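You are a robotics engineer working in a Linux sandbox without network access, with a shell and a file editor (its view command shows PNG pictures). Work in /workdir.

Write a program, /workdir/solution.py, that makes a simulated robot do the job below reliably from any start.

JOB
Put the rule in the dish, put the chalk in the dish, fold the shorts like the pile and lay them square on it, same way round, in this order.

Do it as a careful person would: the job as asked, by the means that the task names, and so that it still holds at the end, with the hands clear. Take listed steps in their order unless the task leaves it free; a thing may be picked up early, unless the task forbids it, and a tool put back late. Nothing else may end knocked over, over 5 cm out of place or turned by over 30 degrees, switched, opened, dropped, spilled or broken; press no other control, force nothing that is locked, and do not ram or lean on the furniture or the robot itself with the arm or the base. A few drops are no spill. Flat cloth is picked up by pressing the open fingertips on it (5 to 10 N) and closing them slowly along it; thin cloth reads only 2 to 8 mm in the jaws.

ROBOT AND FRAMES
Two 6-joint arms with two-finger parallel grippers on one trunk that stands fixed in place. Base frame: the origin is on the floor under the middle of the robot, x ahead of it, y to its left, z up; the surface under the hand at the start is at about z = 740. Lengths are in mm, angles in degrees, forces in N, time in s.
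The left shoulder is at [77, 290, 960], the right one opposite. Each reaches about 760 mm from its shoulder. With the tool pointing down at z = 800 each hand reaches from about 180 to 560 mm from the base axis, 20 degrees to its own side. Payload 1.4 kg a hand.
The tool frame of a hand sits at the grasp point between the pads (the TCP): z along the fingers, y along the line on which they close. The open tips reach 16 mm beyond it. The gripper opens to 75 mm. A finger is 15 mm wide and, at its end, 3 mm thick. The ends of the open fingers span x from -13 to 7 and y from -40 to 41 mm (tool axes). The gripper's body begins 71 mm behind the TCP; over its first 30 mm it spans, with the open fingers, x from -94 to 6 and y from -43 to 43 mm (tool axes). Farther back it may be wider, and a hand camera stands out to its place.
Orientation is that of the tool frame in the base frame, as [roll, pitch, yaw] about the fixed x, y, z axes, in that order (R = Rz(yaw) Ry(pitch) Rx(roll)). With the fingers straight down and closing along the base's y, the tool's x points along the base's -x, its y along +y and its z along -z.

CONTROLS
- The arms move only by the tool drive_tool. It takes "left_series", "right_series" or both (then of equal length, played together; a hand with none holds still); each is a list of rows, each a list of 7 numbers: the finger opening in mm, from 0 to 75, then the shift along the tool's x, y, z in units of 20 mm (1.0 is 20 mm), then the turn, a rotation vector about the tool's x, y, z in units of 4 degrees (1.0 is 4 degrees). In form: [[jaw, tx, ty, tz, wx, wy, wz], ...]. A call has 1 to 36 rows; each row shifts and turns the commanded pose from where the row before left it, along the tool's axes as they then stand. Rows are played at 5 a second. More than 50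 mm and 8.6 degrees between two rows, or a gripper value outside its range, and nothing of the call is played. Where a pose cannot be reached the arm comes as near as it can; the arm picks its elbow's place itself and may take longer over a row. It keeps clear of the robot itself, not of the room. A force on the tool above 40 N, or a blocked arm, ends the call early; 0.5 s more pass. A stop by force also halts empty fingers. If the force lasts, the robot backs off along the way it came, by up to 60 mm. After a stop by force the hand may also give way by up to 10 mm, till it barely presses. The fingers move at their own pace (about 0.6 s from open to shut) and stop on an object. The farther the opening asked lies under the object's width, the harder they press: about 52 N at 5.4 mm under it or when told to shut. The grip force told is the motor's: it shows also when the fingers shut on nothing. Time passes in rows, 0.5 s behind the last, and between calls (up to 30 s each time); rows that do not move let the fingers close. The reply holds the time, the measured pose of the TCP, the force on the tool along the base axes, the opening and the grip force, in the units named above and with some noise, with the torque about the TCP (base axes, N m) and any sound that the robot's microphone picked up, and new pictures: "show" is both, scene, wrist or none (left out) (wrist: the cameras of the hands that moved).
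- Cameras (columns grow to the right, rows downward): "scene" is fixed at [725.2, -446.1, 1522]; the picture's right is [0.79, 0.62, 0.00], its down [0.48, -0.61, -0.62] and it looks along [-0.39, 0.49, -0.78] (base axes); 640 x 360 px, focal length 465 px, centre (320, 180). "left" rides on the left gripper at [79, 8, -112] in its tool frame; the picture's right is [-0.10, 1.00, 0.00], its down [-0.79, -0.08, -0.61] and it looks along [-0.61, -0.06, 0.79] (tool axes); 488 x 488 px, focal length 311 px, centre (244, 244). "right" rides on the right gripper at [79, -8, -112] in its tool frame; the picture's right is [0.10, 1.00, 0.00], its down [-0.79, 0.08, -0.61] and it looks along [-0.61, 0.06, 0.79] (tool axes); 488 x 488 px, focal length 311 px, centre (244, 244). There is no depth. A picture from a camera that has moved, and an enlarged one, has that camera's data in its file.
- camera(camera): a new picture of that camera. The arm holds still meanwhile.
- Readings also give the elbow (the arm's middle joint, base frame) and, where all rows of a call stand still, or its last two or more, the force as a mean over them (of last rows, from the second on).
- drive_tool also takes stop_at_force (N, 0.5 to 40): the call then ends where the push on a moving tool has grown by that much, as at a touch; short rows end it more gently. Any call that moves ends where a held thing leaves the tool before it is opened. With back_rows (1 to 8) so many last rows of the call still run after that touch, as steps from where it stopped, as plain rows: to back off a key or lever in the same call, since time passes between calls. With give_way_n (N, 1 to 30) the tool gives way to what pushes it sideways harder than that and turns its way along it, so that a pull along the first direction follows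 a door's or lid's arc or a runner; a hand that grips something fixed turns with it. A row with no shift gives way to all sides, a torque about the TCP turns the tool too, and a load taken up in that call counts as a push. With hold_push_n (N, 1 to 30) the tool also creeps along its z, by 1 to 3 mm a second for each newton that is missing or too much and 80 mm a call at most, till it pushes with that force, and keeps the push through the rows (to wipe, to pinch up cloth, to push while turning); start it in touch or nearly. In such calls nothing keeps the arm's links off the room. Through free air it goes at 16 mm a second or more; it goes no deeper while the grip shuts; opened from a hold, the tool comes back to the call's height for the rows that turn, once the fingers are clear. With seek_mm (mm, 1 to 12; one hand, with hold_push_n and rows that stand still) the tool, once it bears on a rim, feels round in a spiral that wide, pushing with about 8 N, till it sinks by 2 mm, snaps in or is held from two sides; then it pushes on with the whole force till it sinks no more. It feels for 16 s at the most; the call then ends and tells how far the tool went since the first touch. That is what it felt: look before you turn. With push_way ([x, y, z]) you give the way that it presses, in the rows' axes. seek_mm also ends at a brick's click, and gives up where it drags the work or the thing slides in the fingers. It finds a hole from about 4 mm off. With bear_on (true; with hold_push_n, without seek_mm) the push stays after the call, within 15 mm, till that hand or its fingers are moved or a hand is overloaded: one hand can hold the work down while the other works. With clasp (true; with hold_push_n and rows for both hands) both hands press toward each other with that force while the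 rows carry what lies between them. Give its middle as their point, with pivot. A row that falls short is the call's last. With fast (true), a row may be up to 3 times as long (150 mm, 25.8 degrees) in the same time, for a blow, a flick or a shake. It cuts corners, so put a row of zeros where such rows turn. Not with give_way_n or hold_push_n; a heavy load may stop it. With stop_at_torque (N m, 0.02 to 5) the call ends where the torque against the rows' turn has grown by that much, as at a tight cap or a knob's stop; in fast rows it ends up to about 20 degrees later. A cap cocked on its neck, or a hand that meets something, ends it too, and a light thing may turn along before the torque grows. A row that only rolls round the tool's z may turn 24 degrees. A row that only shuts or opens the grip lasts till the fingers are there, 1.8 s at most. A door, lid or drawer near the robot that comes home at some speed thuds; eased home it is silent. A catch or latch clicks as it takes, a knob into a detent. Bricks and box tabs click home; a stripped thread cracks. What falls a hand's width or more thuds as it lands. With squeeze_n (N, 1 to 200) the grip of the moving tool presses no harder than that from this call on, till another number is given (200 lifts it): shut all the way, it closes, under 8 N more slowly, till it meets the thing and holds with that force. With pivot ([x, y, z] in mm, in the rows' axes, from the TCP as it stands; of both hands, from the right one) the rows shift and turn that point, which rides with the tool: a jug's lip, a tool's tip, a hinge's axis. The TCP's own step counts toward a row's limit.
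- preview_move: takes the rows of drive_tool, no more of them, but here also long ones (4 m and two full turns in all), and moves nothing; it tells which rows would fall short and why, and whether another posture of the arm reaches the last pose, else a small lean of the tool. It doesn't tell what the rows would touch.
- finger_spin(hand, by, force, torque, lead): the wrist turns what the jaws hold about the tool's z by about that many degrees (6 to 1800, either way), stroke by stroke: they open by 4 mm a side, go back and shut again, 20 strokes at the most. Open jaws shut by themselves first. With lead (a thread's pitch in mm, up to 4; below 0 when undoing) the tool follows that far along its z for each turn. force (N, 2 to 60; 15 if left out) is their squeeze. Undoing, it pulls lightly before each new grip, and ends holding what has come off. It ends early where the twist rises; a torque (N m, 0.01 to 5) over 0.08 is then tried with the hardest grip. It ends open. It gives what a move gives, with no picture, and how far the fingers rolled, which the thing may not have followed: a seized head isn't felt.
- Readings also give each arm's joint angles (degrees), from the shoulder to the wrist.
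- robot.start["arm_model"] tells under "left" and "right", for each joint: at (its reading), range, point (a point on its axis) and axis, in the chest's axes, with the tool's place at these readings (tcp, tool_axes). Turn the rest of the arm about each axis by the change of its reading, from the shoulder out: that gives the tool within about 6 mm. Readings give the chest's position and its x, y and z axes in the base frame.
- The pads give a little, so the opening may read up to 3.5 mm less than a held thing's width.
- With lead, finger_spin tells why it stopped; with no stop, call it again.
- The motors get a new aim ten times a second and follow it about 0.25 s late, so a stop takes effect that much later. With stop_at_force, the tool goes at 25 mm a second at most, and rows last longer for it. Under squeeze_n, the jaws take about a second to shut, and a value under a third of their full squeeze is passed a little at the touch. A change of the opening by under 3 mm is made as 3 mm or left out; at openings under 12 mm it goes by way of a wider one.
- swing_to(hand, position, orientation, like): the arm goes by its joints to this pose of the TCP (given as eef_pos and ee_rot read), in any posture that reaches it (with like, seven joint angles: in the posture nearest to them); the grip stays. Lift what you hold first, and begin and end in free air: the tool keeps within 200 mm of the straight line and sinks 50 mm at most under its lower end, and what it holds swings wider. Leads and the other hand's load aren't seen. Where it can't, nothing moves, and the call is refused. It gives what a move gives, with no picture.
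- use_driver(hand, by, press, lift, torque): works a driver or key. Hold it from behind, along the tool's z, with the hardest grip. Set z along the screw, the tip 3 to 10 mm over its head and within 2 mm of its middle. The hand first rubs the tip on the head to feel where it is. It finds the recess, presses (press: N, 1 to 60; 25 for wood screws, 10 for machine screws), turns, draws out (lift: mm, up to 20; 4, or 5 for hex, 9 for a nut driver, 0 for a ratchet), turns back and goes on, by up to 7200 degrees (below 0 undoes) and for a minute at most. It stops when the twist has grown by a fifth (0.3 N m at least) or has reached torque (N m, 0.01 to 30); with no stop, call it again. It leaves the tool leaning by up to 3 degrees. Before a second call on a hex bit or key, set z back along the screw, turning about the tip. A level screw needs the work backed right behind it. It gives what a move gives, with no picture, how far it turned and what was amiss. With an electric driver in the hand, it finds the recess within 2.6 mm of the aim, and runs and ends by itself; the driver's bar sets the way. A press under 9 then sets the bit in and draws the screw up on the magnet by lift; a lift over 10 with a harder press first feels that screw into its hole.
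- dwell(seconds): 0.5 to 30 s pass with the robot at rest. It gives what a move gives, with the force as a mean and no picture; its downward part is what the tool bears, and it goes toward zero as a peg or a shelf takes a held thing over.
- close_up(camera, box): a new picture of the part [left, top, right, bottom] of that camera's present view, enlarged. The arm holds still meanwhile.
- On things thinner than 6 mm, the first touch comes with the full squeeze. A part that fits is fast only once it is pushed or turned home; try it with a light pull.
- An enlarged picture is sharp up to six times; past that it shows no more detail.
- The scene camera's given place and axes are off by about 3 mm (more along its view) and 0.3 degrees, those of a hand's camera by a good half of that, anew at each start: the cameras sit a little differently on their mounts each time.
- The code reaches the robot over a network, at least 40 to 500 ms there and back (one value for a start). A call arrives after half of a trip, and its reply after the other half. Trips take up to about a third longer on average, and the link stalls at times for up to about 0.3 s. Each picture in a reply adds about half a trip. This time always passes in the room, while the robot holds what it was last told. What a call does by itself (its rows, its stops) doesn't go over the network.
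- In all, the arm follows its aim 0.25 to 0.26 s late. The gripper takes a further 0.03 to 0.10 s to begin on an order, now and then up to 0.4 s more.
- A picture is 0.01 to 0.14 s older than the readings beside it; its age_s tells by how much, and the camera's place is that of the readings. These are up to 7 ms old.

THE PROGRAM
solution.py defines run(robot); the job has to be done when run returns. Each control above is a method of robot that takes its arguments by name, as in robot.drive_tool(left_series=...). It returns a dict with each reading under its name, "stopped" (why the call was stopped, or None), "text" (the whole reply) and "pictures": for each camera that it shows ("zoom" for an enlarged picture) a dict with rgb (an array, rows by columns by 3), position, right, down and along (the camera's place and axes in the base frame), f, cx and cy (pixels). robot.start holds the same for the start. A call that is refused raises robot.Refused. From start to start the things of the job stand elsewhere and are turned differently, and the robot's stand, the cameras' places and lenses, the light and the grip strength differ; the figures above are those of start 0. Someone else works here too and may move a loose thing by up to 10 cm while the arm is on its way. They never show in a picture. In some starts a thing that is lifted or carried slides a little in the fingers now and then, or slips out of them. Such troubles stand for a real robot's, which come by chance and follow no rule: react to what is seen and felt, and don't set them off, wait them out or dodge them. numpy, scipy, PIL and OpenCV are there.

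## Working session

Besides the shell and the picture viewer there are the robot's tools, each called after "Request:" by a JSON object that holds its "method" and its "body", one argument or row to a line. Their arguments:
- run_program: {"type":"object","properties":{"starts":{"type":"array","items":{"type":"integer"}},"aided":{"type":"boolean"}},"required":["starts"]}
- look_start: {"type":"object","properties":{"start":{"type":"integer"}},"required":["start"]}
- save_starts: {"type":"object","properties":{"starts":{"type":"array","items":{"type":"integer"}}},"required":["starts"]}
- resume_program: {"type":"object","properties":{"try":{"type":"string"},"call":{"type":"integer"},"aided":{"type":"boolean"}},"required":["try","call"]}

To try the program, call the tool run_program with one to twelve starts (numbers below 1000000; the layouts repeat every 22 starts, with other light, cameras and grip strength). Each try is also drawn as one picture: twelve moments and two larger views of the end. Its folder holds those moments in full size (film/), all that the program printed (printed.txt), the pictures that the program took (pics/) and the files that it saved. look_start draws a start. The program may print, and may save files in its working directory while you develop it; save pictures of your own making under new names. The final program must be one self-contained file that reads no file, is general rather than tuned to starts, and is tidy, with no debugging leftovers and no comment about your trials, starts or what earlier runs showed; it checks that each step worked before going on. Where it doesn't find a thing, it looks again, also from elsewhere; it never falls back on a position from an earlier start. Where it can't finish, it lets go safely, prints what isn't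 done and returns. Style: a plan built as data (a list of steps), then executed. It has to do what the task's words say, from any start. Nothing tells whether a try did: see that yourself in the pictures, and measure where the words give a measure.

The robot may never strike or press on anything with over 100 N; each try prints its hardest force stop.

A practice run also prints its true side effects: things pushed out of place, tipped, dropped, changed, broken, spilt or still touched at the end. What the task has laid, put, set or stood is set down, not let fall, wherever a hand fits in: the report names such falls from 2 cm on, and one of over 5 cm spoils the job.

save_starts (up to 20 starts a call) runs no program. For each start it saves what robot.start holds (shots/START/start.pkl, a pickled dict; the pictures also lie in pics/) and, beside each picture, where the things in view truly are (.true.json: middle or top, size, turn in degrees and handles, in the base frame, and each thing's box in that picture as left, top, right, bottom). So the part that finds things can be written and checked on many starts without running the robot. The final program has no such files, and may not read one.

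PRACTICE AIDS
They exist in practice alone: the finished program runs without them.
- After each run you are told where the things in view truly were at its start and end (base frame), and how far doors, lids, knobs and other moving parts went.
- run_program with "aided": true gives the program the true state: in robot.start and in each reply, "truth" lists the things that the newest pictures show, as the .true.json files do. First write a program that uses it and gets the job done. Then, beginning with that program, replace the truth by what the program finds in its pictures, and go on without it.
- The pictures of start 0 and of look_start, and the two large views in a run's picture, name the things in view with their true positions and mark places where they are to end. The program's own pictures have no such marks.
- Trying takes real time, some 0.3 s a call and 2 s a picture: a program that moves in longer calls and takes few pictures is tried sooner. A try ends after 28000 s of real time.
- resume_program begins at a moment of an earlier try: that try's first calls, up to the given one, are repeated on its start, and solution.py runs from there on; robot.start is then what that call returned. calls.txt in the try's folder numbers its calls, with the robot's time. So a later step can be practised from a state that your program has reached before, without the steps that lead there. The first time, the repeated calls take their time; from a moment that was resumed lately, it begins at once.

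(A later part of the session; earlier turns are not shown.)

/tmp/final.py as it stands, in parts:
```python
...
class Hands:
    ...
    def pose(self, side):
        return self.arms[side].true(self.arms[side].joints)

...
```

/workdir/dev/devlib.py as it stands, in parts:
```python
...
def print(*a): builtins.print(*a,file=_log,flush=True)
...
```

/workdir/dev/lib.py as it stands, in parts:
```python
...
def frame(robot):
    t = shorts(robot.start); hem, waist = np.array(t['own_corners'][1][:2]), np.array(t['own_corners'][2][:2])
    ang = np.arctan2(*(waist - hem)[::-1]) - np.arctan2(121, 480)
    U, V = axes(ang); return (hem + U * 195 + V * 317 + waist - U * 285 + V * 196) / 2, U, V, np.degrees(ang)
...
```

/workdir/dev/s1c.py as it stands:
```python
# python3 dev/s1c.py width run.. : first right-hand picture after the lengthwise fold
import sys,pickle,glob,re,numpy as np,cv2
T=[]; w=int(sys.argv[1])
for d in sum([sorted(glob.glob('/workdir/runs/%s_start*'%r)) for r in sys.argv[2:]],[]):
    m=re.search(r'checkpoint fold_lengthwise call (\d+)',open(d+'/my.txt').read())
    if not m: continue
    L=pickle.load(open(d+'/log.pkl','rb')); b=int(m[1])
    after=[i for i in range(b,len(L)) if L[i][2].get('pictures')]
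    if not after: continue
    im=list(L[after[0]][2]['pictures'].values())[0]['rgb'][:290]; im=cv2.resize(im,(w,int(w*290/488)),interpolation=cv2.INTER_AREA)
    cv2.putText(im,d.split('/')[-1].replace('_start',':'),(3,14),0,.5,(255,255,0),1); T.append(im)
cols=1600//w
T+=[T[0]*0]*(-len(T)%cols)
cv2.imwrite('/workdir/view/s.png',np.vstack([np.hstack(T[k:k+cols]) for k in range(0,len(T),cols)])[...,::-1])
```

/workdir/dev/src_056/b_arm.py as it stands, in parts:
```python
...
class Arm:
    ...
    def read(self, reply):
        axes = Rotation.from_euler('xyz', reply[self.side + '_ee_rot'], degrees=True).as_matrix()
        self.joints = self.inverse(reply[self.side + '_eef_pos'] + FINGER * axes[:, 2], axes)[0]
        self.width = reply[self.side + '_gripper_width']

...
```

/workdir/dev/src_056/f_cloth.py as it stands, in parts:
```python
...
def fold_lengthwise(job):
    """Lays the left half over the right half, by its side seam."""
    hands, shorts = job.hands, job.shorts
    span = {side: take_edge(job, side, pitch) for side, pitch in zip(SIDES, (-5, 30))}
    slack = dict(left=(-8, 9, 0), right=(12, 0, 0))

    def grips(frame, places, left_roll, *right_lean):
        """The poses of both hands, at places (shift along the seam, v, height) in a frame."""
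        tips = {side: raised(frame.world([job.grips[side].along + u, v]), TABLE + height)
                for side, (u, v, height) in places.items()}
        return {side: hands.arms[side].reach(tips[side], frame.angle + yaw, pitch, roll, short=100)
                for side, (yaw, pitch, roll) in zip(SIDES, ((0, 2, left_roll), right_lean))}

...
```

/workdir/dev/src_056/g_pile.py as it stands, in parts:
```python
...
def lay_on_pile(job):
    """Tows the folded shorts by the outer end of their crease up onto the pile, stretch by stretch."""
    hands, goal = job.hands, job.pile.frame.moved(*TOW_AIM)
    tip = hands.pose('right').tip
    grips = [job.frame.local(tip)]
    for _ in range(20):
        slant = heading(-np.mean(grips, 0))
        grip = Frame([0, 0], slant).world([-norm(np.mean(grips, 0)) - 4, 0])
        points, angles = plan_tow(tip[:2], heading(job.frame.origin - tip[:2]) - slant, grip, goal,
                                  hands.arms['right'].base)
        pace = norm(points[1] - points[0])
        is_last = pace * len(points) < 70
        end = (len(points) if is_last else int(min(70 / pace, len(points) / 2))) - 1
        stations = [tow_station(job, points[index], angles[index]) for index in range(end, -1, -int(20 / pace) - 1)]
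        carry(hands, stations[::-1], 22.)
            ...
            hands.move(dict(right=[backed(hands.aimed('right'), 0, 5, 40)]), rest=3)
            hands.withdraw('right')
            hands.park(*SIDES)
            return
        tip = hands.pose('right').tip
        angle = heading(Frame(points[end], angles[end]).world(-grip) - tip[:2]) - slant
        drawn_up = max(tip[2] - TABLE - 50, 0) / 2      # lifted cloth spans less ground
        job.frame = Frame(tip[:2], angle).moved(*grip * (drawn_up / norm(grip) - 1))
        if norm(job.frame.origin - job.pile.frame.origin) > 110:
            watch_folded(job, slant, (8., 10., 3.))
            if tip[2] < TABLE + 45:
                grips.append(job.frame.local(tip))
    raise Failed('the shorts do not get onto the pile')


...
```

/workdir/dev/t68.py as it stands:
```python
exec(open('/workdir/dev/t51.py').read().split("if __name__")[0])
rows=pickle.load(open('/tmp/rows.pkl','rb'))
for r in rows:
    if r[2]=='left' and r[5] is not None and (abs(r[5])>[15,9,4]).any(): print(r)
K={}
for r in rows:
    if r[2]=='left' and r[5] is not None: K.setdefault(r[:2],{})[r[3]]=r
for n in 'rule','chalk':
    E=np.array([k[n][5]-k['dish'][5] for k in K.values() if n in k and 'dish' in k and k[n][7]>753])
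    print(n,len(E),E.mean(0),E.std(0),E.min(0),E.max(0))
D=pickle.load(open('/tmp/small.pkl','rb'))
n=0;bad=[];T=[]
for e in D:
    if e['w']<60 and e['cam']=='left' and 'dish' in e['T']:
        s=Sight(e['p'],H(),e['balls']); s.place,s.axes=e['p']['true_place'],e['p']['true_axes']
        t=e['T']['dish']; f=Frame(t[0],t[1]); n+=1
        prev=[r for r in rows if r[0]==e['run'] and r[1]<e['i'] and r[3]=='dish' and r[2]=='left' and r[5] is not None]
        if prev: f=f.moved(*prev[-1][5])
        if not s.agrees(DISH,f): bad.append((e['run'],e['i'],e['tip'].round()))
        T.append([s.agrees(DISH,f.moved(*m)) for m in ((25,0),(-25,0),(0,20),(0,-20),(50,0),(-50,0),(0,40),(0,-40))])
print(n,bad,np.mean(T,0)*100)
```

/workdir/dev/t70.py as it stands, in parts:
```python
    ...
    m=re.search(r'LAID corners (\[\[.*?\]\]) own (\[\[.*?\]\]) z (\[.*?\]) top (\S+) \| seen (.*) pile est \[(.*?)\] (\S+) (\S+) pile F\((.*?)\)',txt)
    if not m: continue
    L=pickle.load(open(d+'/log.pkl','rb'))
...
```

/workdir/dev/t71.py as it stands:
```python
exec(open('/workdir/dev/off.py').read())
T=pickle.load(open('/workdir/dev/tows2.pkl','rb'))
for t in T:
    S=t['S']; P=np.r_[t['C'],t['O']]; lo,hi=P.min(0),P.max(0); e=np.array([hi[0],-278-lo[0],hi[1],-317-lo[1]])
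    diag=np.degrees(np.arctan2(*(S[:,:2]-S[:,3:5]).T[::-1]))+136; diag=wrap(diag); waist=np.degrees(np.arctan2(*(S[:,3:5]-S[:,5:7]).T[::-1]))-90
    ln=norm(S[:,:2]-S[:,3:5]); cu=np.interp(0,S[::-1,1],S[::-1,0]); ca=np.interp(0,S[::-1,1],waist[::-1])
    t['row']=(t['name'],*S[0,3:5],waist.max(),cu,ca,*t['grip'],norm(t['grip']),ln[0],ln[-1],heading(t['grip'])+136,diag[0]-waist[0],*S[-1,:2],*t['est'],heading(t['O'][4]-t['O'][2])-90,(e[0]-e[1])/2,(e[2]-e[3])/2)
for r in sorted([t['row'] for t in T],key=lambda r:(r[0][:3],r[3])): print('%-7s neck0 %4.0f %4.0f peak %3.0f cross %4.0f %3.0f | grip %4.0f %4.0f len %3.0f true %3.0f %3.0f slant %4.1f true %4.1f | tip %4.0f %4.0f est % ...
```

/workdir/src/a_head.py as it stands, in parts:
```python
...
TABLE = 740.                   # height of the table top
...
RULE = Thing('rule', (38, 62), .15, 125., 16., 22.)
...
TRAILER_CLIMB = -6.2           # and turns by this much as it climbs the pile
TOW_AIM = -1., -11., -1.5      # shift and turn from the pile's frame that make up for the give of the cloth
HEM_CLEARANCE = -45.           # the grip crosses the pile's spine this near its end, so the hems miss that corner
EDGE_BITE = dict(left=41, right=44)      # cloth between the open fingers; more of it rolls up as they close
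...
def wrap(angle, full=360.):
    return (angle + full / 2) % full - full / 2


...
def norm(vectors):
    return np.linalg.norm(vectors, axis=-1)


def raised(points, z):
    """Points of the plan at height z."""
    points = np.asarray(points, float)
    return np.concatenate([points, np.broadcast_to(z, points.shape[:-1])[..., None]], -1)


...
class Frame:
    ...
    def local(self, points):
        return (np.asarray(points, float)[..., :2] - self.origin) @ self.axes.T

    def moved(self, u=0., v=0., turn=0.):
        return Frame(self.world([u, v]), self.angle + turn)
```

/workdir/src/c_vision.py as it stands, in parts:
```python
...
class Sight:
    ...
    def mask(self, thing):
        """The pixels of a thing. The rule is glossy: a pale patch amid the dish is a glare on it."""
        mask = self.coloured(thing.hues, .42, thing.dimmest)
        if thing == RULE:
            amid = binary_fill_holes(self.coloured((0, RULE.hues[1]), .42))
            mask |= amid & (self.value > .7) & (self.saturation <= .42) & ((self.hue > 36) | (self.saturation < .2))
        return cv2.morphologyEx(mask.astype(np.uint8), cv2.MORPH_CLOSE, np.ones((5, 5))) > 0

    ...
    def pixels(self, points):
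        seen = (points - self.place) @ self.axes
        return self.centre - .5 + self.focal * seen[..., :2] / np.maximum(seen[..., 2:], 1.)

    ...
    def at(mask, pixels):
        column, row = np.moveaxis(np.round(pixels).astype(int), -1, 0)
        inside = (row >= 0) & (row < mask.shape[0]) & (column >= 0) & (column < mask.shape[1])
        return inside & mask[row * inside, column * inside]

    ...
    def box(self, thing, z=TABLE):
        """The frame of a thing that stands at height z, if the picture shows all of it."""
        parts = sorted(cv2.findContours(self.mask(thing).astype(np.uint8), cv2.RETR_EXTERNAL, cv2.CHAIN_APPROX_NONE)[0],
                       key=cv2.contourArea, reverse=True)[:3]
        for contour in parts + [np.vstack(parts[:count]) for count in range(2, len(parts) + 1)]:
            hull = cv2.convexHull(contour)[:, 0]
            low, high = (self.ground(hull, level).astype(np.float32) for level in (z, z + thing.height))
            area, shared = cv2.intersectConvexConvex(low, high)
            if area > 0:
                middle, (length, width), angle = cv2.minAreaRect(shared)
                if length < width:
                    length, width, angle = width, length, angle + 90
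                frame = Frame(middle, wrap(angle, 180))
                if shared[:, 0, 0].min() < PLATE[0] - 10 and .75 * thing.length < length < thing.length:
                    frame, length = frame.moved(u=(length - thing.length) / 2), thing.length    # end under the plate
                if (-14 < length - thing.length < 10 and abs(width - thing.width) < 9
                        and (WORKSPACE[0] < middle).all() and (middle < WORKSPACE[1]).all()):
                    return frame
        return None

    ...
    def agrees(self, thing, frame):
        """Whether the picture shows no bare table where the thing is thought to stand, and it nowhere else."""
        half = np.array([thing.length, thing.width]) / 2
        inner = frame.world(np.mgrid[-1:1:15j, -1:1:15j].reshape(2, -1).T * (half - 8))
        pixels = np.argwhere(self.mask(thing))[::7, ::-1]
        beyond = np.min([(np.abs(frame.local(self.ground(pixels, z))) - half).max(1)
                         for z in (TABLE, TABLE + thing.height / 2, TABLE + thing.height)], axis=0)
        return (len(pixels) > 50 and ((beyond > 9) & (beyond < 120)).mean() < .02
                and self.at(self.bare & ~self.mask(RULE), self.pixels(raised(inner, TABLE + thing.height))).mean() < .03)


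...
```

```bash
cd /workdir && grep -c "checkpoint locate_folded" runs/0{49,50,54,55,56}_start*/my.txt | grep ":0" | head -30; sed -i "s/    if not m: continue/    if not m or 'checkpoint locate_folded' not in txt: continue/" dev/t70.py; python3 dev/t70.py 049 050 054 055 056;python3 dev/t71.py
```

```text
runs/049_start0/my.txt:0
runs/049_start12/my.txt:0
runs/049_start15/my.txt:0
runs/049_start17/my.txt:0
runs/049_start19/my.txt:0
runs/049_start2/my.txt:0
runs/049_start20/my.txt:0
runs/049_start21/my.txt:0
runs/049_start40/my.txt:0
runs/049_start5/my.txt:0
runs/049_start7/my.txt:0
runs/049_start9/my.txt:0
runs/050_start0/my.txt:0
runs/050_start12/my.txt:0
runs/050_start15/my.txt:0
runs/050_start17/my.txt:0
runs/050_start19/my.txt:0
runs/050_start2/my.txt:0
runs/050_start20/my.txt:0
runs/050_start21/my.txt:0
runs/050_start40/my.txt:0
runs/050_start5/my.txt:0
runs/050_start7/my.txt:0
runs/050_start9/my.txt:0
054:20  neck0  159  543 peak  28 cross  -39  28 | grip -247 -252 len 353 true 351 354 slant  1.5 true  0.4 | tip -263 -258 est   -5   -4 -0.7 | ang  0.9 off   -2   -3
054:2   neck0  147  487 peak  29 cross  -39  28 | grip -240 -248 len 345 true 343 343 slant  1.9 true  2.2 | tip -242 -251 est    4    4  0.2 | ang  1.9 off    2    6
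054:39  neck0  167  586 peak  31 cross  -36  31 | grip -245 -241 len 344 true 338 333 slant  0.5 true -2.1 | tip -254 -243 est   -1   -0 -0.3 | ang -0.3 off   -6    1
054:21  neck0  131  539 peak  36 cross  -32  36 | grip -254 -239 len 349 true 344 343 slant -0.7 true -1.2 | tip -254 -242 est    7    2 -0.3 | ang  2.2 off   -5    5
054:9   neck0  118  502 peak  36 cross  -33  36 | grip -256 -244 len 353 true 353 358 slant -0.4 true -0.1 | tip -264 -253 est   -2   -4 -0.2 | ang  2.4 off   -2    2
054:19  neck0  169  579 peak  37 cross  -18  37 | grip -251 -244 len 350 true 340 338 slant  0.1 true  0.1 | tip -253 -247 est    8   -1 -0.6 | ang  4.5 off   -6    8
054:43  neck0  114  538 peak  38 cross  -26  37 | grip -252 -247 len 353 true 347 348 slant  0.5 true  1.6 | tip -251 -250 est    8    2 -0.2 | ang  3.5 off   -6    8
054:17  neck0  146  600 peak  41 cross  -25  41 | grip -244 -238 len 341 true 343 347 slant  0.2 true -0.2 | tip -258 -244 est   -5   -4 -0.7 | ang  5.1 off   -6   15
054:8   neck0   76  507 peak  43 cross  -27  42 | grip -247 -252 len 352 true 346 351 slant  1.5 true -0.6 | tip -255 -258 est   -2   -2 -0.1 | ang  6.6 off  -10   10
054:40  neck0   -6  539 peak  51 cross   -3  50 | grip -248 -255 len 355 true 355 358 slant  1.8 true -0.2 | tip -257 -260 est   -1   -1 -0.4 | ang  2.1 off   -1   10
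054:12  neck0 -131  659 peak  63 cross    8  43 | grip -246 -244 len 346 true 346 349 slant  0.7 true  0.9 | tip -253 -250 est   -6    3  0.9 | ang  6.6 off   -4   22
054:34  neck0 -132  662 peak  67 cross    3  46 | grip -247 -240 len 344 true 347 355 slant  0.1 true -1.8 | tip -262 -251 est  -10   -6  0.1 | ang  7.9 off   -5   22
055:47  neck0  220  543 peak  30 cross  -29  30 | grip -247 -242 len 345 true 341 335 slant  0.4 true -2.1 | tip -256 -245 est   -3   -0 -0.7 | ang -0.7 off   -3   -9
055:61  neck0  147  591 peak  38 cross   -7  38 | grip -242 -242 len 342 true 332 339 slant  1.0 true  0.4 | tip -243 -247 est    5   -4 -0.8 | ang  1.0 off    4    0
055:52  neck0   86  491 peak  40 cross  -22  40 | grip -245 -252 len 351 true 348 352 slant  1.7 true  0.5 | tip -254 -258 est   -2   -4 -0.2 | ang  3.2 off   -2    0
055:54  neck0  118  540 peak  40 cross  -16  38 | grip -246 -243 len 346 true 342 340 slant  0.7 true  0.3 | tip -251 -247 est    0    2 -0.4 | ang  3.2 off   -3    0
055:57  neck0   65  490 peak  45 cross  -22  45 | grip -253 -244 len 352 true 355 360 slant  0.0 true -2.0 | tip -261 -249 est   -5    1  0.3 | ang  2.4 off    3    0
055:48  neck0   64  587 peak  47 cross   -1  44 | grip -246 -247 len 349 true 338 341 slant  1.1 true -3.6 | tip -253 -252 est    1   -2 -0.4 | ang  7.8 off   -3   14
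055:50  neck0   36  517 peak  49 cross   -2  48 | grip -247 -257 len 357 true 353 357 slant  2.1 true  2.0 | tip -254 -261 est    2   -2 -0.6 | ang  3.0 off    4   -3
055:45  neck0   53  550 peak  51 cross   -2  48 | grip -240 -240 len 339 true 335 342 slant  1.0 true -0.8 | tip -247 -243 est   -2    0  0.1 | ang  5.2 off    4   12
055:62  neck0  -24  547 peak  54 cross   13  51 | grip -243 -254 len 351 true 345 351 slant  2.2 true  0.8 | tip -252 -255 est    0    0 -0.2 | ang  0.9 off    7    0
055:40  neck0   -6  549 peak  57 cross   20  54 | grip -243 -260 len 356 true 349 355 slant  3.0 true  0.3 | tip -252 -264 est   -1   -2 -0.5 | ang  3.5 off    2   10
055:34  neck0 -120  657 peak  67 cross    7  42 | grip -246 -243 len 346 true 347 351 slant  0.6 true -2.1 | tip -263 -251 est  -10   -5  0.1 | ang  8.1 off   -6   20
055:56  neck0 -138  664 peak  70 cross   10  47 | grip -251 -247 len 352 true 352 358 slant  0.5 true  0.7 | tip -258 -255 est   -4   -2  0.2 | ang  7.6 off   -4   24
056:55  neck0  262  544 peak  26 cross  -36  24 | grip -256 -254 len 360 true 359 358 slant  0.7 true  0.2 | tip -263 -264 est   -0   -3  0.0 | ang -0.3 off    0  -15
056:43  neck0  126  512 peak  34 cross  -33  34 | grip -249 -251 len 354 true 345 347 slant  1.2 true  1.1 | tip -248 -252 est    9    2 -0.1 | ang -1.5 off    4   -6
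056:63  neck0  163  580 peak  36 cross  -24  35 | grip -252 -252 len 357 true 350 352 slant  1.0 true  2.0 | tip -256 -255 est    7   -3 -0.9 | ang -1.2 off   -0  -10
056:9   neck0  118  504 peak  39 cross  -28  38 | grip -249 -239 len 345 true 345 351 slant -0.2 true -0.9 | tip -257 -248 est   -2   -4 -0.3 | ang  2.8 off    1    3
056:17  neck0  148  609 peak  42 cross  -28  41 | grip -247 -235 len 341 true 342 346 slant -0.4 true -0.3 | tip -263 -239 est   -6   -4 -0.8 | ang  2.2 off   -8    8
056:7   neck0  118  606 peak  42 cross  -21  38 | grip -244 -244 len 344 true 339 344 slant  1.0 true  0.4 | tip -245 -245 est    5    3  0.1 | ang  3.9 off    6   -0
056:60  neck0   26  583 peak  51 cross  -16  42 | grip -248 -250 len 352 true 344 346 slant  1.2 true -1.0 | tip -251 -257 est    1   -0  0.3 | ang  4.8 off   -2    9
056:50  neck0   25  511 peak  51 cross   -7  45 | grip -240 -241 len 340 true 340 343 slant  1.0 true  0.5 | tip -247 -246 est    2   -3 -0.5 | ang  0.9 off    4    3
056:58  neck0   20  617 peak  51 cross  -10  37 | grip -248 -239 len 344 true 331 332 slant -0.0 true -0.4 | tip -245 -236 est    8    9 -0.1 | ang  4.5 off   -6   19
056:48  neck0   34  599 peak  56 cross   -2  48 | grip -240 -236 len 336 true 334 339 slant  0.5 true -1.6 | tip -246 -240 est    1   -2 -0.4 | ang  7.6 off    0   22
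056:12  neck0 -103  651 peak  69 cross    2  37 | grip -243 -242 len 343 true 341 342 slant  0.8 true -1.9 | tip -249 -245 est   -1    0 -0.2 | ang  6.6 off   -4   20
056:56  neck0 -120  646 peak  70 cross   -0  42 | grip -246 -240 len 343 true 339 349 slant  0.4 true -1.4 | tip -254 -246 est   -5   -1  0.3 | ang  7.1 off   -5   22
```

```bash
cd /workdir && cat > dev/t72.py <<'E'
exec(open('/workdir/dev/t71.py').read().split("for r in sorted")[0])
np.set_printoptions(precision=2)
R=np.array([t['row'][1:] for t in T]); run=np.array([t['name'][:3] for t in T]); I=np.array([run==r for r in ('054','055','056')]).T*1.
names='u0 v0 peak cu ca gu gv glen l0 l1 slant tslant tu tv eu ev ea ang offu offv'.split(); c=dict(zip(names,R.T))
c['pa']=np.array([t['pile'][1] for t in T]); c['py']=np.array([t['pile'][0][1] for t in T]); c['px']=np.array([t['pile'][0][0] for t in T])
c['bear']=np.degrees(np.arctan2(c['u0'],c['v0'])); c['togo']=np.array([t['tows'][0][0] for t in T])
c['turned']=np.array([max(a[1] for a in t['tows'])-t['pile'][1] for t in T])
for y in 'offv','ang','offu':
  for xs in ([],['peak'],['turned'],['u0'],['u0','v0'],['bear'],['togo'],['py'],['py','pa'],['turned','v0'],['turned','glen'],['turned','gv'],['togo','gv'],['u0','v0','gv'],['u0','v0','gv','gu'],['u0','v0','gv','ev'],['u0','v0','eu']):
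    X=np.c_[tuple([I]+[c[x]-c[x].mean() for x in xs])] if xs else I
    k=np.linalg.lstsq(X,c[y],rcond=None)[0]; r=c[y]-X@k
    print(y,xs,k,'sd %.1f'%(r.std()*np.sqrt(len(r)/(len(r)-len(k)))),'max %.1f'%abs(r).max(),[round(c[x].mean()) for x in xs])
E
python3 dev/t72.py
```

```text
offv [] [8.83 5.75 6.25] sd 10.3 max 21.2 []
offv ['peak'] [11.86  3.6   5.37  0.7 ] sd 5.2 max 9.8 [46]
offv ['turned'] [11.31  3.84  5.68  0.65] sd 5.5 max 11.5 [44]
offv ['u0'] [10.11  4.09  6.63 -0.08] sd 6.1 max 12.6 [63]
offv ['u0', 'v0'] [10.14  4.9   5.79 -0.06  0.06] sd 5.6 max 12.1 [63, 567]
offv ['bear'] [10.33  4.06  6.45 -0.82] sd 6.0 max 12.1 [7]
offv ['togo'] [10.51  5.25  5.07  0.1 ] sd 7.3 max 18.8 [734]
offv ['py'] [ 8.98  6.98  4.87 -0.06] sd 9.6 max 21.2 [-621]
offv ['py', 'pa'] [10.09  4.71  6.03 -0.01 -0.94] sd 6.5 max 13.4 [-621, -3]
offv ['turned', 'v0'] [11.11  4.46  5.26  0.54  0.04] sd 5.3 max 11.4 [44, 567]
offv ['turned', 'glen'] [11.56  4.33  4.94  0.6  -0.55] sd 4.6 max 10.0 [44, 348]
offv ['turned', 'gv'] [11.1   4.94  4.79  0.62  0.48] sd 4.7 max 9.8 [44, -245]
offv ['togo', 'gv'] [10.3   6.14  4.39  0.09  0.4 ] sd 7.0 max 14.9 [734, -245]
offv ['u0', 'v0', 'gv'] [10.01  5.58  5.25 -0.07  0.03  0.49] sd 4.9 max 8.6 [63, 567, -245]
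offv ['u0', 'v0', 'gv', 'gu'] [10.31  5.26  5.27 -0.06  0.03  0.45  0.25] sd 4.9 max 8.7 [63, 567, -245, -247]
offv ['u0', 'v0', 'gv', 'ev'] [10.02  5.67  5.15 -0.07  0.03  0.48  0.16] sd 5.0 max 8.9 [63, 567, -245, -1]
offv ['u0', 'v0', 'eu'] [10.18  4.97  5.69 -0.06  0.06  0.05] sd 5.7 max 12.1 [63, 567, 0]
ang [] [3.61 3.77 3.12] sd 2.9 max 4.6 []
ang ['peak'] [4.37 3.23 2.9  0.18] sd 1.8 max 4.4 [46]
ang ['turned'] [4.23 3.29 2.98 0.16] sd 1.9 max 4.5 [44]
ang ['u0'] [ 3.92  3.36  3.22 -0.02] sd 2.1 max 4.4 [63]
ang ['u0', 'v0'] [ 3.93  3.58  2.99 -0.01  0.02] sd 2.0 max 3.9 [63, 567]
ang ['bear'] [ 3.97  3.36  3.17 -0.2 ] sd 2.1 max 4.3 [7]
ang ['togo'] [4.04 3.64 2.82 0.03] sd 2.2 max 4.8 [734]
ang ['py'] [ 3.66  4.18  2.66 -0.02] sd 2.6 max 5.2 [-621]
ang ['py', 'pa'] [ 3.89  3.7   2.91 -0.01 -0.2 ] sd 2.1 max 4.5 [-621, -3]
ang ['turned', 'v0'] [4.18 3.44 2.87 0.14 0.01] sd 1.9 max 4.1 [44, 567]
ang ['turned', 'glen'] [ 4.28  3.38  2.84  0.15 -0.1 ] sd 1.8 max 4.5 [44, 348]
ang ['turned', 'gv'] [4.19 3.52 2.79 0.16 0.1 ] sd 1.8 max 4.4 [44, -245]
ang ['togo', 'gv'] [4.   3.82 2.68 0.02 0.08] sd 2.2 max 5.0 [734, -245]
ang ['u0', 'v0', 'gv'] [ 3.9   3.71  2.88 -0.02  0.01  0.1 ] sd 1.9 max 4.1 [63, 567, -245]
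ang ['u0', 'v0', 'gv', 'gu'] [ 3.92  3.7   2.88 -0.02  0.01  0.1   0.01] sd 1.9 max 4.1 [63, 567, -245, -247]
ang ['u0', 'v0', 'gv', 'ev'] [ 3.9   3.67  2.93 -0.02  0.01  0.1  -0.07] sd 1.9 max 4.0 [63, 567, -245, -1]
ang ['u0', 'v0', 'eu'] [ 3.91  3.53  3.06 -0.01  0.02 -0.04] sd 2.0 max 4.0 [63, 567, 0]
offu [] [-4.17  0.37 -0.88] sd 3.8 max 7.1 []
offu ['peak'] [-4.48  0.6  -0.78 -0.07] sd 3.8 max 7.5 [46]
offu ['turned'] [-4.44  0.58 -0.81 -0.07] sd 3.8 max 7.7 [44]
offu ['u0'] [-4.27  0.51 -0.91  0.01] sd 3.8 max 7.6 [63]
offu ['u0', 'v0'] [-4.29 -0.04 -0.34 -0.01 -0.04] sd 3.4 max 8.0 [63, 567]
offu ['bear'] [-4.29  0.51 -0.89  0.07] sd 3.8 max 7.6 [7]
offu ['togo'] [-4.52  0.48 -0.63 -0.02] sd 3.6 max 7.7 [734]
offu ['py'] [-4.24 -0.26 -0.16  0.03] sd 3.3 max 6.8 [-621]
offu ['py', 'pa'] [-4.28 -0.18 -0.2   0.03  0.03] sd 3.3 max 6.9 [-621, -3]
offu ['turned', 'v0'] [-4.25  0.01 -0.42  0.03 -0.04] sd 3.5 max 7.9 [44, 567]
offu ['turned', 'glen'] [-4.47  0.52 -0.72 -0.06  0.07] sd 3.8 max 7.3 [44, 348]
offu ['turned', 'gv'] [-4.35  0.14 -0.46 -0.06 -0.19] sd 3.6 max 7.0 [44, -245]
offu ['togo', 'gv'] [-4.44  0.13 -0.36 -0.02 -0.16] sd 3.5 max 7.9 [734, -245]
offu ['u0', 'v0', 'gv'] [-4.26 -0.18 -0.22 -0.   -0.03 -0.11] sd 3.5 max 8.3 [63, 567, -245]
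offu ['u0', 'v0', 'gv', 'gu'] [-3.94 -0.52 -0.21 -0.   -0.03 -0.15  0.26] sd 3.3 max 8.8 [63, 567, -245, -247]
offu ['u0', 'v0', 'gv', 'ev'] [-4.25 -0.11 -0.3  -0.   -0.03 -0.11  0.12] sd 3.5 max 8.2 [63, 567, -245, -1]
offu ['u0', 'v0', 'eu'] [-4.18  0.2  -0.68 -0.01 -0.04  0.19] sd 3.4 max 7.5 [63, 567, 0]
```

```bash
cd /workdir && cat dev/t62.py; python3 dev/t62.py 056:55; python3 dev/t62.py 056:56;  python3 dev/t62.py 056:43; python3 dev/t62.py 056:12
```

```text
exec(open('/workdir/dev/off.py').read())
import glob,re
for d in sys.argv[1:]:
    d='/workdir/runs/'+d.replace(':','_start')
    txt=open(d+'/my.txt').read()
    f=np.array(re.search(r'\nfold_lengthwise F\((.*?)\)',txt)[1].split(),float); f=Frame(f[:2],f[2])
    a=int(re.search(r'checkpoint make_room call (\d+)',txt)[1]); b=int(re.search(r'checkpoint fold_lengthwise call (\d+)',txt)[1]); L=pickle.load(open(d+'/log.pkl','rb'))
    print(d[-12:])
    k=[i for i in range(a,b) if L[i][1].get('squeeze_n')]
    for i in k+list(range(k[-1]+2,b-2)):
        n,kw,r=L[i]
        if 'true_tips' not in r: continue
        t=[x for x in r.get('truth',[]) if x['name']=='work shorts']
        s=f"{i} {''.join(k[0] for k in kw if 'series' in k):2} {'push' if 'hold_push_n' in kw else '    '} "
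        for side in SIDES:
            p,q=r['true_tips'][side]; s+=f"{np.r_[f.local(p),p[2]-740].round().astype(int)} w{r[side+'_gripper_width']:.0f} | "
        if t: P=np.array(t[0]['own_corners']); s+=str(np.c_[f.local(P),P[:,2]-740].round().astype(int).tolist())+str(t[0]['top_z']-740)
        print(s)
/056_start55
124 l  push [-191   12    2] w7 | [-190 -585  238] w75 | [[-222, 49, 2], [-302, -584, 5], [180, -510, 5], [222, -121, 10]]19.0
132 r  push [-187   16   19] w5 | [ 154 -112    0] w5 | [[-228, 47, 24], [-302, -560, 4], [185, -493, 6], [221, -103, 11]]35.0
134 lr      [-110  174  246] w5 | [219  90 156] w4 | [[-153, 200, 232], [-183, -314, 5], [295, -193, 6], [274, 116, 173]]257.0
135 lr      [-156 -131  156] w5 | [ 205 -125  102] w4 | [[-197, -104, 135], [-183, -314, 4], [295, -193, 6], [258, -84, 114]]162.0
139 lr      [-137 -255   15] w5 | [ 227 -162    9] w4 | [[-181, -234, 9], [-183, -314, 4], [296, -194, 6], [281, -132, 39]]42.0
140 lr      [-135 -256   15] w5 | [ 228 -164   10] w4 | [[-180, -235, 9], [-182, -313, 3], [297, -197, 6], [286, -139, 42]]44.0
141 lr      [-138 -254   14] w5 | [ 228 -166   11] w4 | [[-182, -233, 9], [-183, -312, 4], [297, -197, 6], [285, -140, 42]]44.0
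142 lr      [-138 -253   17] w5 | [ 229 -165   15] w4 | [[-183, -233, 8], [-183, -312, 4], [297, -197, 6], [286, -139, 42]]45.0
143 lr      [-143 -254   28] w30 | [ 236 -164   31] w30 | [[-174, -293, 23], [-183, -312, 2], [297, -197, 6], [294, -170, 29]]29.0
144 lr      [-143 -254   29] w30 | [ 229 -166   29] w30 | [[-174, -293, 23], [-183, -312, 2], [297, -197, 6], [294, -170, 29]]29.0
145 lr      [-144 -335   59] w30 | [ 231 -247   61] w30 | [[-174, -293, 23], [-183, -312, 2], [297, -197, 6], [295, -170, 28]]28.0
146 lr      [-144 -284  164] w30 | [ 193 -228  173] w30 | [[-174, -293, 23], [-183, -312, 2], [297, -197, 6], [295, -170, 28]]28.0
/056_start56
145 l  push [-204  -25    2] w8 | [-183 -599  235] w75 | [[-230, 11, 4], [-304, -608, 2], [183, -535, 5], [214, -144, 10]]19.0
154 r  push [-199  -20   18] w5 | [ 139 -136   -3] w4 | [[-228, 16, 24], [-293, -597, 4], [193, -515, 5], [211, -122, 9]]35.0
156 lr      [-120  159  249] w5 | [216  83 159] w4 | [[-155, 183, 229], [-178, -318, 4], [302, -196, 5], [269, 118, 178]]261.0
157 lr      [-156 -151  156] w5 | [ 204 -136  101] w4 | [[-190, -127, 130], [-178, -318, 4], [302, -196, 5], [261, -96, 117]]162.0
161 lr      [-136 -255   17] w5 | [ 228 -165   11] w4 | [[-174, -237, 6], [-178, -318, 3], [302, -197, 4], [296, -158, 18]]33.0
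162 lr      [-135 -256   17] w5 | [ 230 -167   10] w4 | [[-174, -238, 7], [-177, -318, 3], [303, -197, 4], [299, -160, 25]]33.0
163 lr      [-136 -255   16] w5 | [ 230 -167   12] w4 | [[-174, -238, 6], [-177, -318, 3], [303, -197, 4], [299, -159, 25]]33.0
164 lr      [-138 -255   16] w5 | [ 229 -166   15] w4 | [[-175, -237, 6], [-177, -318, 3], [303, -197, 4], [298, -156, 27]]36.0
165 lr      [-141 -256   29] w30 | [ 235 -165   30] w30 | [[-177, -247, 19], [-178, -317, 2], [303, -197, 4], [291, -201, 34]]34.0
166 lr      [-141 -255   30] w30 | [ 229 -168   28] w30 | [[-177, -248, 21], [-178, -317, 2], [303, -197, 4], [291, -201, 33]]33.0
167 lr      [-144 -335   59] w30 | [ 235 -246   62] w30 | [[-159, -326, 16], [-178, -317, 2], [303, -197, 3], [292, -213, 21]]29.0
168 lr      [-142 -285  161] w30 | [ 194 -229  170] w30 | [[-159, -326, 16], [-178, -317, 2], [303, -197, 3], [292, -213, 20]]28.0
/056_start43
121 l  push [-130   70    1] w8 | [-163 -572  239] w75 | [[-165, 100, 3], [-232, -528, 5], [250, -444, 5], [281, -51, 10]]21.0
129 r  push [-123   77   22] w4 | [221 -42   2] w4 | [[-157, 106, 21], [-231, -501, 4], [257, -428, 5], [282, -34, 8]]39.0
131 lr      [-111  182  245] w4 | [219 103 142] w4 | [[-147, 202, 223], [-190, -320, 5], [287, -197, 5], [270, 137, 141]]255.0
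132 lr      [-148 -128  156] w4 | [ 215 -104   99] w4 | [[-183, -109, 130], [-190, -318, 4], [287, -196, 5], [262, -70, 87]]163.0
136 lr      [-135 -256   18] w4 | [ 226 -164    7] w4 | [[-172, -232, 9], [-189, -317, 3], [294, -212, 5], [274, -140, 35]]40.0
137 lr      [-134 -258   18] w4 | [ 229 -166    8] w4 | [[-171, -233, 10], [-188, -317, 2], [295, -216, 5], [279, -149, 37]]41.0
138 lr      [-138 -256   14] w4 | [ 228 -167   10] w4 | [[-174, -231, 9], [-189, -316, 4], [294, -217, 5], [278, -149, 37]]41.0
139 lr      [-140 -254   17] w4 | [ 226 -168   13] w4 | [[-176, -229, 10], [-189, -316, 3], [293, -217, 5], [275, -147, 37]]42.0
140 lr      [-143 -253   29] w30 | [ 228 -167   28] w30 | [[-179, -295, 23], [-189, -315, 2], [293, -217, 5], [285, -195, 30]]30.0
141 lr      [-146 -333   58] w30 | [ 230 -246   58] w30 | [[-179, -295, 23], [-189, -315, 2], [294, -217, 5], [286, -199, 26]]28.0
142 lr      [-147 -284  159] w30 | [ 194 -227  170] w30 | [[-179, -295, 23], [-189, -315, 2], [294, -217, 5], [286, -199, 26]]28.0
/056_start12
142 l  push [-200  -19   -1] w5 | [-183 -594  236] w75 | [[-233, 18, 14], [-308, -598, 2], [180, -528, 5], [212, -135, 10]]26.0
150 r  push [-195  -14   17] w5 | [ 139 -131   -7] w5 | [[-230, 22, 30], [-296, -589, 4], [191, -509, 5], [210, -117, 15]]37.0
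152 lr      [-118  164  244] w5 | [212  84 157] w4 | [[-160, 192, 231], [-184, -315, 4], [295, -193, 5], [269, 107, 188]]258.0
153 lr      [-157 -141  154] w5 | [ 203 -127  103] w4 | [[-195, -113, 134], [-183, -314, 4], [296, -191, 5], [265, -96, 124]]162.0
157 lr      [-133 -253   17] w5 | [ 225 -165   10] w4 | [[-175, -234, 8], [-183, -314, 4], [296, -192, 4], [288, -177, 32]]38.0
158 lr      [-132 -254   18] w5 | [ 227 -167    9] w4 | [[-174, -234, 8], [-182, -314, 4], [297, -192, 4], [290, -181, 37]]40.0
159 lr      [-137 -251   12] w5 | [ 226 -166   11] w4 | [[-179, -234, 7], [-182, -314, 3], [297, -192, 4], [289, -180, 38]]41.0
160 lr      [-138 -252   18] w5 | [ 226 -165   16] w4 | [[-179, -234, 7], [-182, -314, 3], [297, -192, 4], [292, -175, 41]]44.0
161 lr      [-138 -252   28] w30 | [ 230 -165   29] w30 | [[-180, -237, 18], [-182, -313, 2], [297, -192, 4], [284, -203, 29]]35.0
162 lr      [-139 -253   30] w30 | [ 223 -167   26] w30 | [[-181, -244, 25], [-182, -313, 2], [297, -192, 4], [284, -204, 28]]36.0
163 lr      [-142 -332   60] w30 | [ 227 -246   58] w30 | [[-163, -321, 16], [-182, -314, 2], [297, -192, 4], [283, -206, 25]]31.0
164 lr      [-141 -282  161] w30 | [ 190 -227  169] w30 | [[-163, -321, 16], [-182, -314, 2], [297, -192, 4], [283, -206, 25]]31.0
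```

```bash
cd /workdir && python3 dev/score.py 054 055 | cut -c1-150; python3 dev/s1c.py 400 056
```

```text
054:2   out waist   0 crease  -4 spine  -1 hem -14 | size  -4 -15 ang  0.8 margin  10 | under  24 top 808 neck [-6 -3] | S1 [16, 10, -6, 7] S2hem [-65
054:8   out waist  -3 crease  17 spine  15 hem  -4 | size  14  11 ang  6.1 margin  -2 | under  50 top 803 neck [-26  10] | S1 [13, 43, -10, 26] S2hem 
054:9   out waist  -1 crease   2 spine  -2 hem  -7 | size   1  -9 ang  2.5 margin  13 | under  26 top 811 neck [-9 -2] | S1 [24, 9, -3, 12] S2hem [-74
054:12  out waist  -9 crease  -1 spine  19 hem -24 | size -10  -5 ang  7.5 margin  -4 | under  60 top 826 neck [-30  17] | S1 [10, 54, -1, -4] S2hem [
054:17  out waist  -6 crease   6 spine  15 hem -15 | size   0   0 ang  5.0 margin   0 | under  18 top 799 neck [-22   9] | S1 [18, -16, -7, -4] S2hem 
054:19  out waist  -7 crease   4 spine   6 hem -10 | size  -3  -4 ang  4.8 margin   9 | under  23 top 816 neck [-21  -1] | S1 [15, 9, -6, -6] S2hem [-
054:20  out waist  -8 crease  -3 spine  -7 hem  -1 | size -11  -8 ang  0.1 margin  14 | under  43 top 810 neck [-11 -10] | S1 [10, 31, -9, 26] S2hem [
054:21  out waist  -2 crease   8 spine   0 hem -10 | size   6 -10 ang  2.4 margin   7 | under  22 top 809 neck [-9 -1] | S1 [22, 4, -10, -1] S2hem [-8
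054:34  out waist  -8 crease   2 spine  23 hem -20 | size  -6   3 ang  6.6 margin  -8 | under  19 top 810 neck [-33  20] | S1 [13, 11, -11, -1] S2hem 
054:39  out waist   0 crease  12 spine  -8 hem -10 | size  12 -18 ang -2.5 margin   3 | under  20 top 802 neck [  0 -29] | S1 [24, -6, -13, -24] S2hem
054:40  out waist   3 crease   5 spine  -7 hem -28 | size   8 -35 ang  1.6 margin -10 | under  37 top 805 neck [-4 -7] | S1 [12, 18, -11, 11] S2hem [-
054:43  out waist  -7 crease   4 spine   9 hem  -7 | size  -3   2 ang  3.6 margin   6 | under  24 top 802 neck [-19   9] | S1 [25, 6, -5, 13] S2hem [-
055:34  out waist  -8 crease   3 spine  20 hem -19 | size  -5   1 ang  6.1 margin  -5 | under  29 top 805 neck [-33  14] | S1 [5, 8, -9, -10] S2hem [-
055:40  out waist   0 crease  -4 spine   0 hem -21 | size  -4 -21 ang  2.7 margin   4 | under  36 top 808 neck [-12  -3] | S1 [12, 29, -14, 27] S2hem 
055:45  out waist   5 crease  -3 spine  12 hem -11 | size   2   1 ang  5.3 margin   3 | under  19 top 801 neck [-11   4] | S1 [17, 1, -15, -14] S2hem 
055:47  out waist   2 crease   8 spine -16 hem   2 | size  10 -14 ang -1.9 margin   7 | under  18 top 809 neck [  2 -30] | S1 [20, -5, -14, -16] S2hem
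055:48  out waist   1 crease   7 spine  12 hem -16 | size   8  -4 ang  5.7 margin   3 | under  20 top 801 neck [-21  -1] | S1 [20, -15, -20, -19] S2he
055:50  out waist  -1 crease -10 spine   1 hem   7 | size -11   8 ang  2.9 margin   8 | under  72 top 812 neck [-11   1] | S1 [2, 65, -6, 23] S2hem [-
055:52  out waist  -4 crease   0 spine   1 hem   1 | size  -4   2 ang  3.1 margin  14 | under  42 top 811 neck [-15   0] | S1 [23, 19, -12, 18] S2hem 
055:54  out waist  -4 crease   2 spine  -1 hem  -2 | size  -2  -3 ang  2.1 margin  13 | under  22 top 811 neck [-14  -3] | S1 [20, 5, -5, 5] S2hem [-8
055:56  out waist  -5 crease   2 spine  24 hem -25 | size  -3  -1 ang  7.2 margin  -9 | under  41 top 810 neck [-29  20] | S1 [9, 37, -6, -3] S2hem [-
055:57  out waist   8 crease   2 spine  -1 hem  -2 | size  10  -3 ang  2.2 margin   7 | under  28 top 807 neck [ 0 -1] | S1 [19, 13, -14, 16] S2hem [-
055:61  out waist   6 crease  -2 spine  -6 hem  -6 | size   4 -12 ang  0.4 margin   9 | under  12 top 800 neck [  3 -14] | S1 [10, 2, -8, -6] S2hem [-
055:62  out waist   1 crease -13 spine  -3 hem  -3 | size -12  -6 ang -0.1 margin  12 | under  32 top 807 neck [-2 -8] | S1 [15, 24, -11, 18] S2hem [-
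mean [ -2.    1.8   4.4 -10.2  -0.1  -5.8   3.1   4.3] sd [ 4.7  6.4 10.7  9.1  7.5  9.8  2.7  7.3]
```

View /workdir/view/s.png

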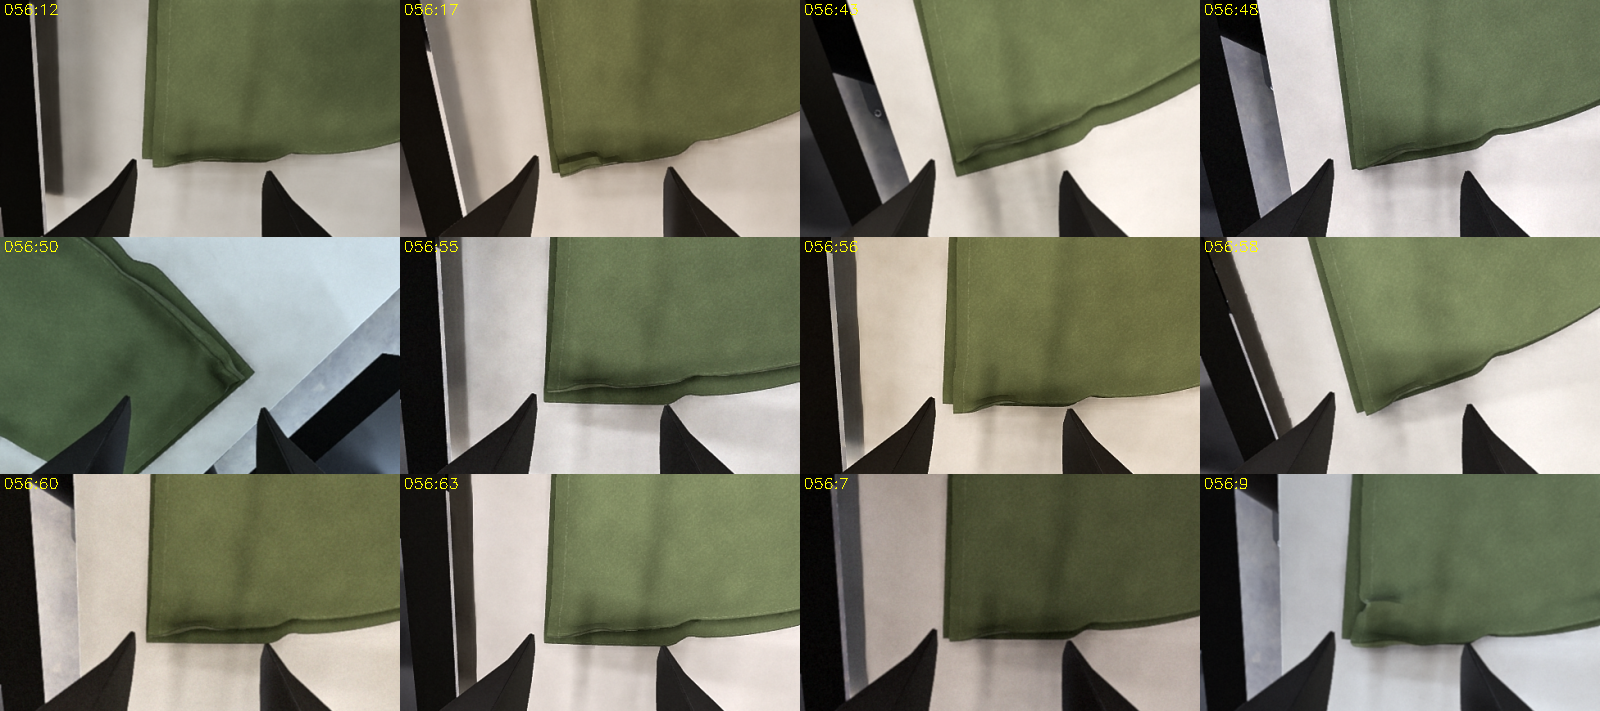

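```bash
cd /workdir && python3 - <<'E'
p='src/a_head.py'; s=open(p).read()
s=s.replace("""TOW_AIM = -1., -11., -1.5      # shift and turn from the pile's frame that make up for the give of the cloth
""","""TOW_AIM = 0., 7., -1.5         # shift and turn from the pile's frame that make up for the give of the cloth
TOW_WARP = .5                  # for each degree of their widest swing, the shorts trail this much farther behind
""")
open(p,'w').write(s)
p='src/g_pile.py'; s=open(p).read()
s=s.replace("""    hands, goal = job.hands, job.pile.frame.moved(*TOW_AIM)
    tip = hands.pose('right').tip
    grips = [job.frame.local(tip)]
    for _ in range(20):
""","""    hands, pile, swing = job.hands, job.pile.frame, 0.
    tip = hands.pose('right').tip
    grips = [job.frame.local(tip)]
    for _ in range(20):
        swing = max(swing, wrap(job.frame.angle - pile.angle))
        goal = pile.moved(*TOW_AIM).moved(v=-TOW_WARP * swing)
""")
s=s.replace("if norm(job.frame.origin - job.pile.frame.origin) > 110:","if norm(job.frame.origin - pile.origin) > 110:")
open(p,'w').write(s)
p='src/f_cloth.py'; s=open(p).read()
s=s.replace("slack = dict(left=(-8, 9, 0), right=(12, 0, 0))","slack = dict(left=(-9, 5, 0), right=(13, -1, 0))")
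open(p,'w').write(s)
p='src/c_vision.py'; s=open(p).read()
s=s.replace("""        return (len(pixels) > 50 and ((beyond > 9) & (beyond < 120)).mean() < .02
                and self.at(self.bare & ~self.mask(RULE), self.pixels(raised(inner, TABLE + thing.height))).mean() < .03)""","""        bare = self.at(self.bare & ~self.mask(RULE), self.pixels(raised(inner, TABLE + thing.height)))
        return len(pixels) > 50 and ((beyond > 9) & (beyond < 120)).mean() < .02 and bare.mean() < .03""")
s=s.replace("""        parts = sorted(cv2.findContours(self.mask(thing).astype(np.uint8), cv2.RETR_EXTERNAL, cv2.CHAIN_APPROX_NONE)[0],
                       key=cv2.contourArea, reverse=True)[:3]""","""        contours = cv2.findContours(self.mask(thing).astype(np.uint8), cv2.RETR_EXTERNAL, cv2.CHAIN_APPROX_SIMPLE)[0]
        parts = sorted(contours, key=cv2.contourArea, reverse=True)[:3]""")
open(p,'w').write(s)
E
cat dev/e27.py; cat dev/mk.sh; cat src/*.py > /tmp/final.py; python3 dev/lint.py /tmp/final.py; python3 dev/t68.py | tail -1; grep -n "Thing(" -r dev/devlib.py dev/e27.py
```

```text
def pile_truth(job):
    p = job.hands.robot.truth['pile1']; return Frame(p['centre'][:2], p['yaw'] + 90).moved(139, 158.5)
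def ints(a): return np.round(a).astype(int).tolist()
def report2(job):
    t = job.hands.robot.truth['work shorts']; P = np.array(t['own_corners'] + [t['neck']]); f = Frame(P[4, :2], heading(P[4] - P[2]) - 90)
    print('S2 result', f, 'corners', ints(f.local(np.array(t['corners']))), 'own', ints(f.local(P[:4])), 'top', t['top_z'])
def report4(job, tag):
    t = job.hands.robot.truth['work shorts']; f = pile_truth(job); g = job.pile.frame; P = np.array(t['own_corners'] + [t['neck']])
    print(tag, 'corners', ints(f.local(np.array(t['corners']))), 'own', ints(f.local(P)), 'z', ints(P[:, 2]), 'top', t['top_z'], '| seen', g.local(job.frame.origin), round(job.frame.angle - g.angle, 1), 'pile est', f.local(g.origin), round(g.angle - f.angle, 1), round(job.pile.length), 'pile', f)
_stroke = stroke
def stroke(hands, side, start, shift, *a):
    print('   need stroke', hands.robot.n(), side, start, shift, a); _stroke(hands, side, start, shift, *a)
_plan_tow = plan_tow
def plan_tow(start, angle, grip, goal, base):
    p, a = _plan_tow(start, angle, grip, goal, base); job = _job[0]; pace = norm(p[1] - p[0]); c = 30 if pace * 30 < 70 else int(min(70 / pace, 15))
    print('   tow', job.hands.robot.n(), 'grip', grip, 'to go', round(pace * 30), 'angle', round(a[c - 1], 1), 'end', round(a[-1] - job.pile.frame.angle, 1)); return p, a
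def setup(v): pass
def body(job):
    setup(variant('a'))
    for k in range(getattr(job, 'done', 0), len(PLAN)):
        step = PLAN[k]; name = step.action.__name__
        try: step.action(job, *step.arguments)
        finally:
            if name == 'check_pile':
                report4(job, 'LAID')
                job.hands.look_at('right', raised(job.pile.frame.world([-139, -158]), 780), [-40, 40, 400])
        job.done = k + 1
        if name in ('make_room', 'fold_lengthwise', 'fold_across'): snap(job, (480, -170, 750), 200)
        if name == 'lay_on_pile': snap(job, (*job.pile.frame.world([-130, -150]), 780), 200)
        if name == 'fold_lengthwise': report1(job)
        if name == 'fold_across': report2(job)
        print(name, job.frame, job.pile and job.pile[:3]); checkpoint(job, name)
#!/bin/bash
cd /workdir; rm -f /tmp/variant_*; cat src/*.py dev/devlib.py "$@" > solution.py; python3 -m py_compile solution.py; date
unused local .0 in genexpr
unused local .0 in genexpr
unused local .0 in genexpr
unused local .0 in genexpr
unused local .0 in genexpr
unused local .0 in genexpr
unused local .0 in genexpr
unused local .0 in genexpr
unused local .0 in genexpr
unused local .0 in genexpr
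unused local .0 in genexpr
unused local balls in look
unused local first in play
unused local step in move
unused local thing in spot
unused local z in spot
unused local sights in find
unused local .0 in genexpr
unused local .0 in genexpr
unused local .0 in genexpr
unused local lower_finger in fold_lengthwise
unused local frame in grips
unused local tips in grips
unused local out in lifted
unused local up in lifted
unused local way in lifted
unused local arc in over
unused local .0 in genexpr
unused local legs in fold_across
unused local ahead in grips
unused local height in grips
unused local roll in grips
unused local jaw in grips
unused local .0 in genexpr
unused local .0 in genexpr
unused local diagonal in watch_folded
unused local .0 in genexpr
unused globals {'run'}
unused methods []
unused attrs set()
long [] 1292
176 [('050:21', 89, array([294., 213., 793.])), ('050:21', 94, array([497., 298., 791.])), ('050:21', 97, array([311., 190., 792.])), ('054:34', 82, array([261.,  71., 791.])), ('054:34', 87, array([273.,  68., 789.])), ('054:34', 90, array([177., 178., 795.])), ('054:34', 95, array([272.,  67., 791.])), ('054:34', 98, array([177., 180., 795.])), ('054:34', 103, array([269.,  68., 790.]))] [ 5.1 86.9  0.   0.6  0.   0.   0.   0. ]
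```

```bash
cd /workdir && dev/mk.sh dev/e27.py && df -h /workdir /tmp | cat
```

```text
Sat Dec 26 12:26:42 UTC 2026
Filesystem      Size  Used Avail Use% Mounted on
/dev/vda        252G   20G   62G  25% /
/dev/vda        252G   20G   62G  25% /
```

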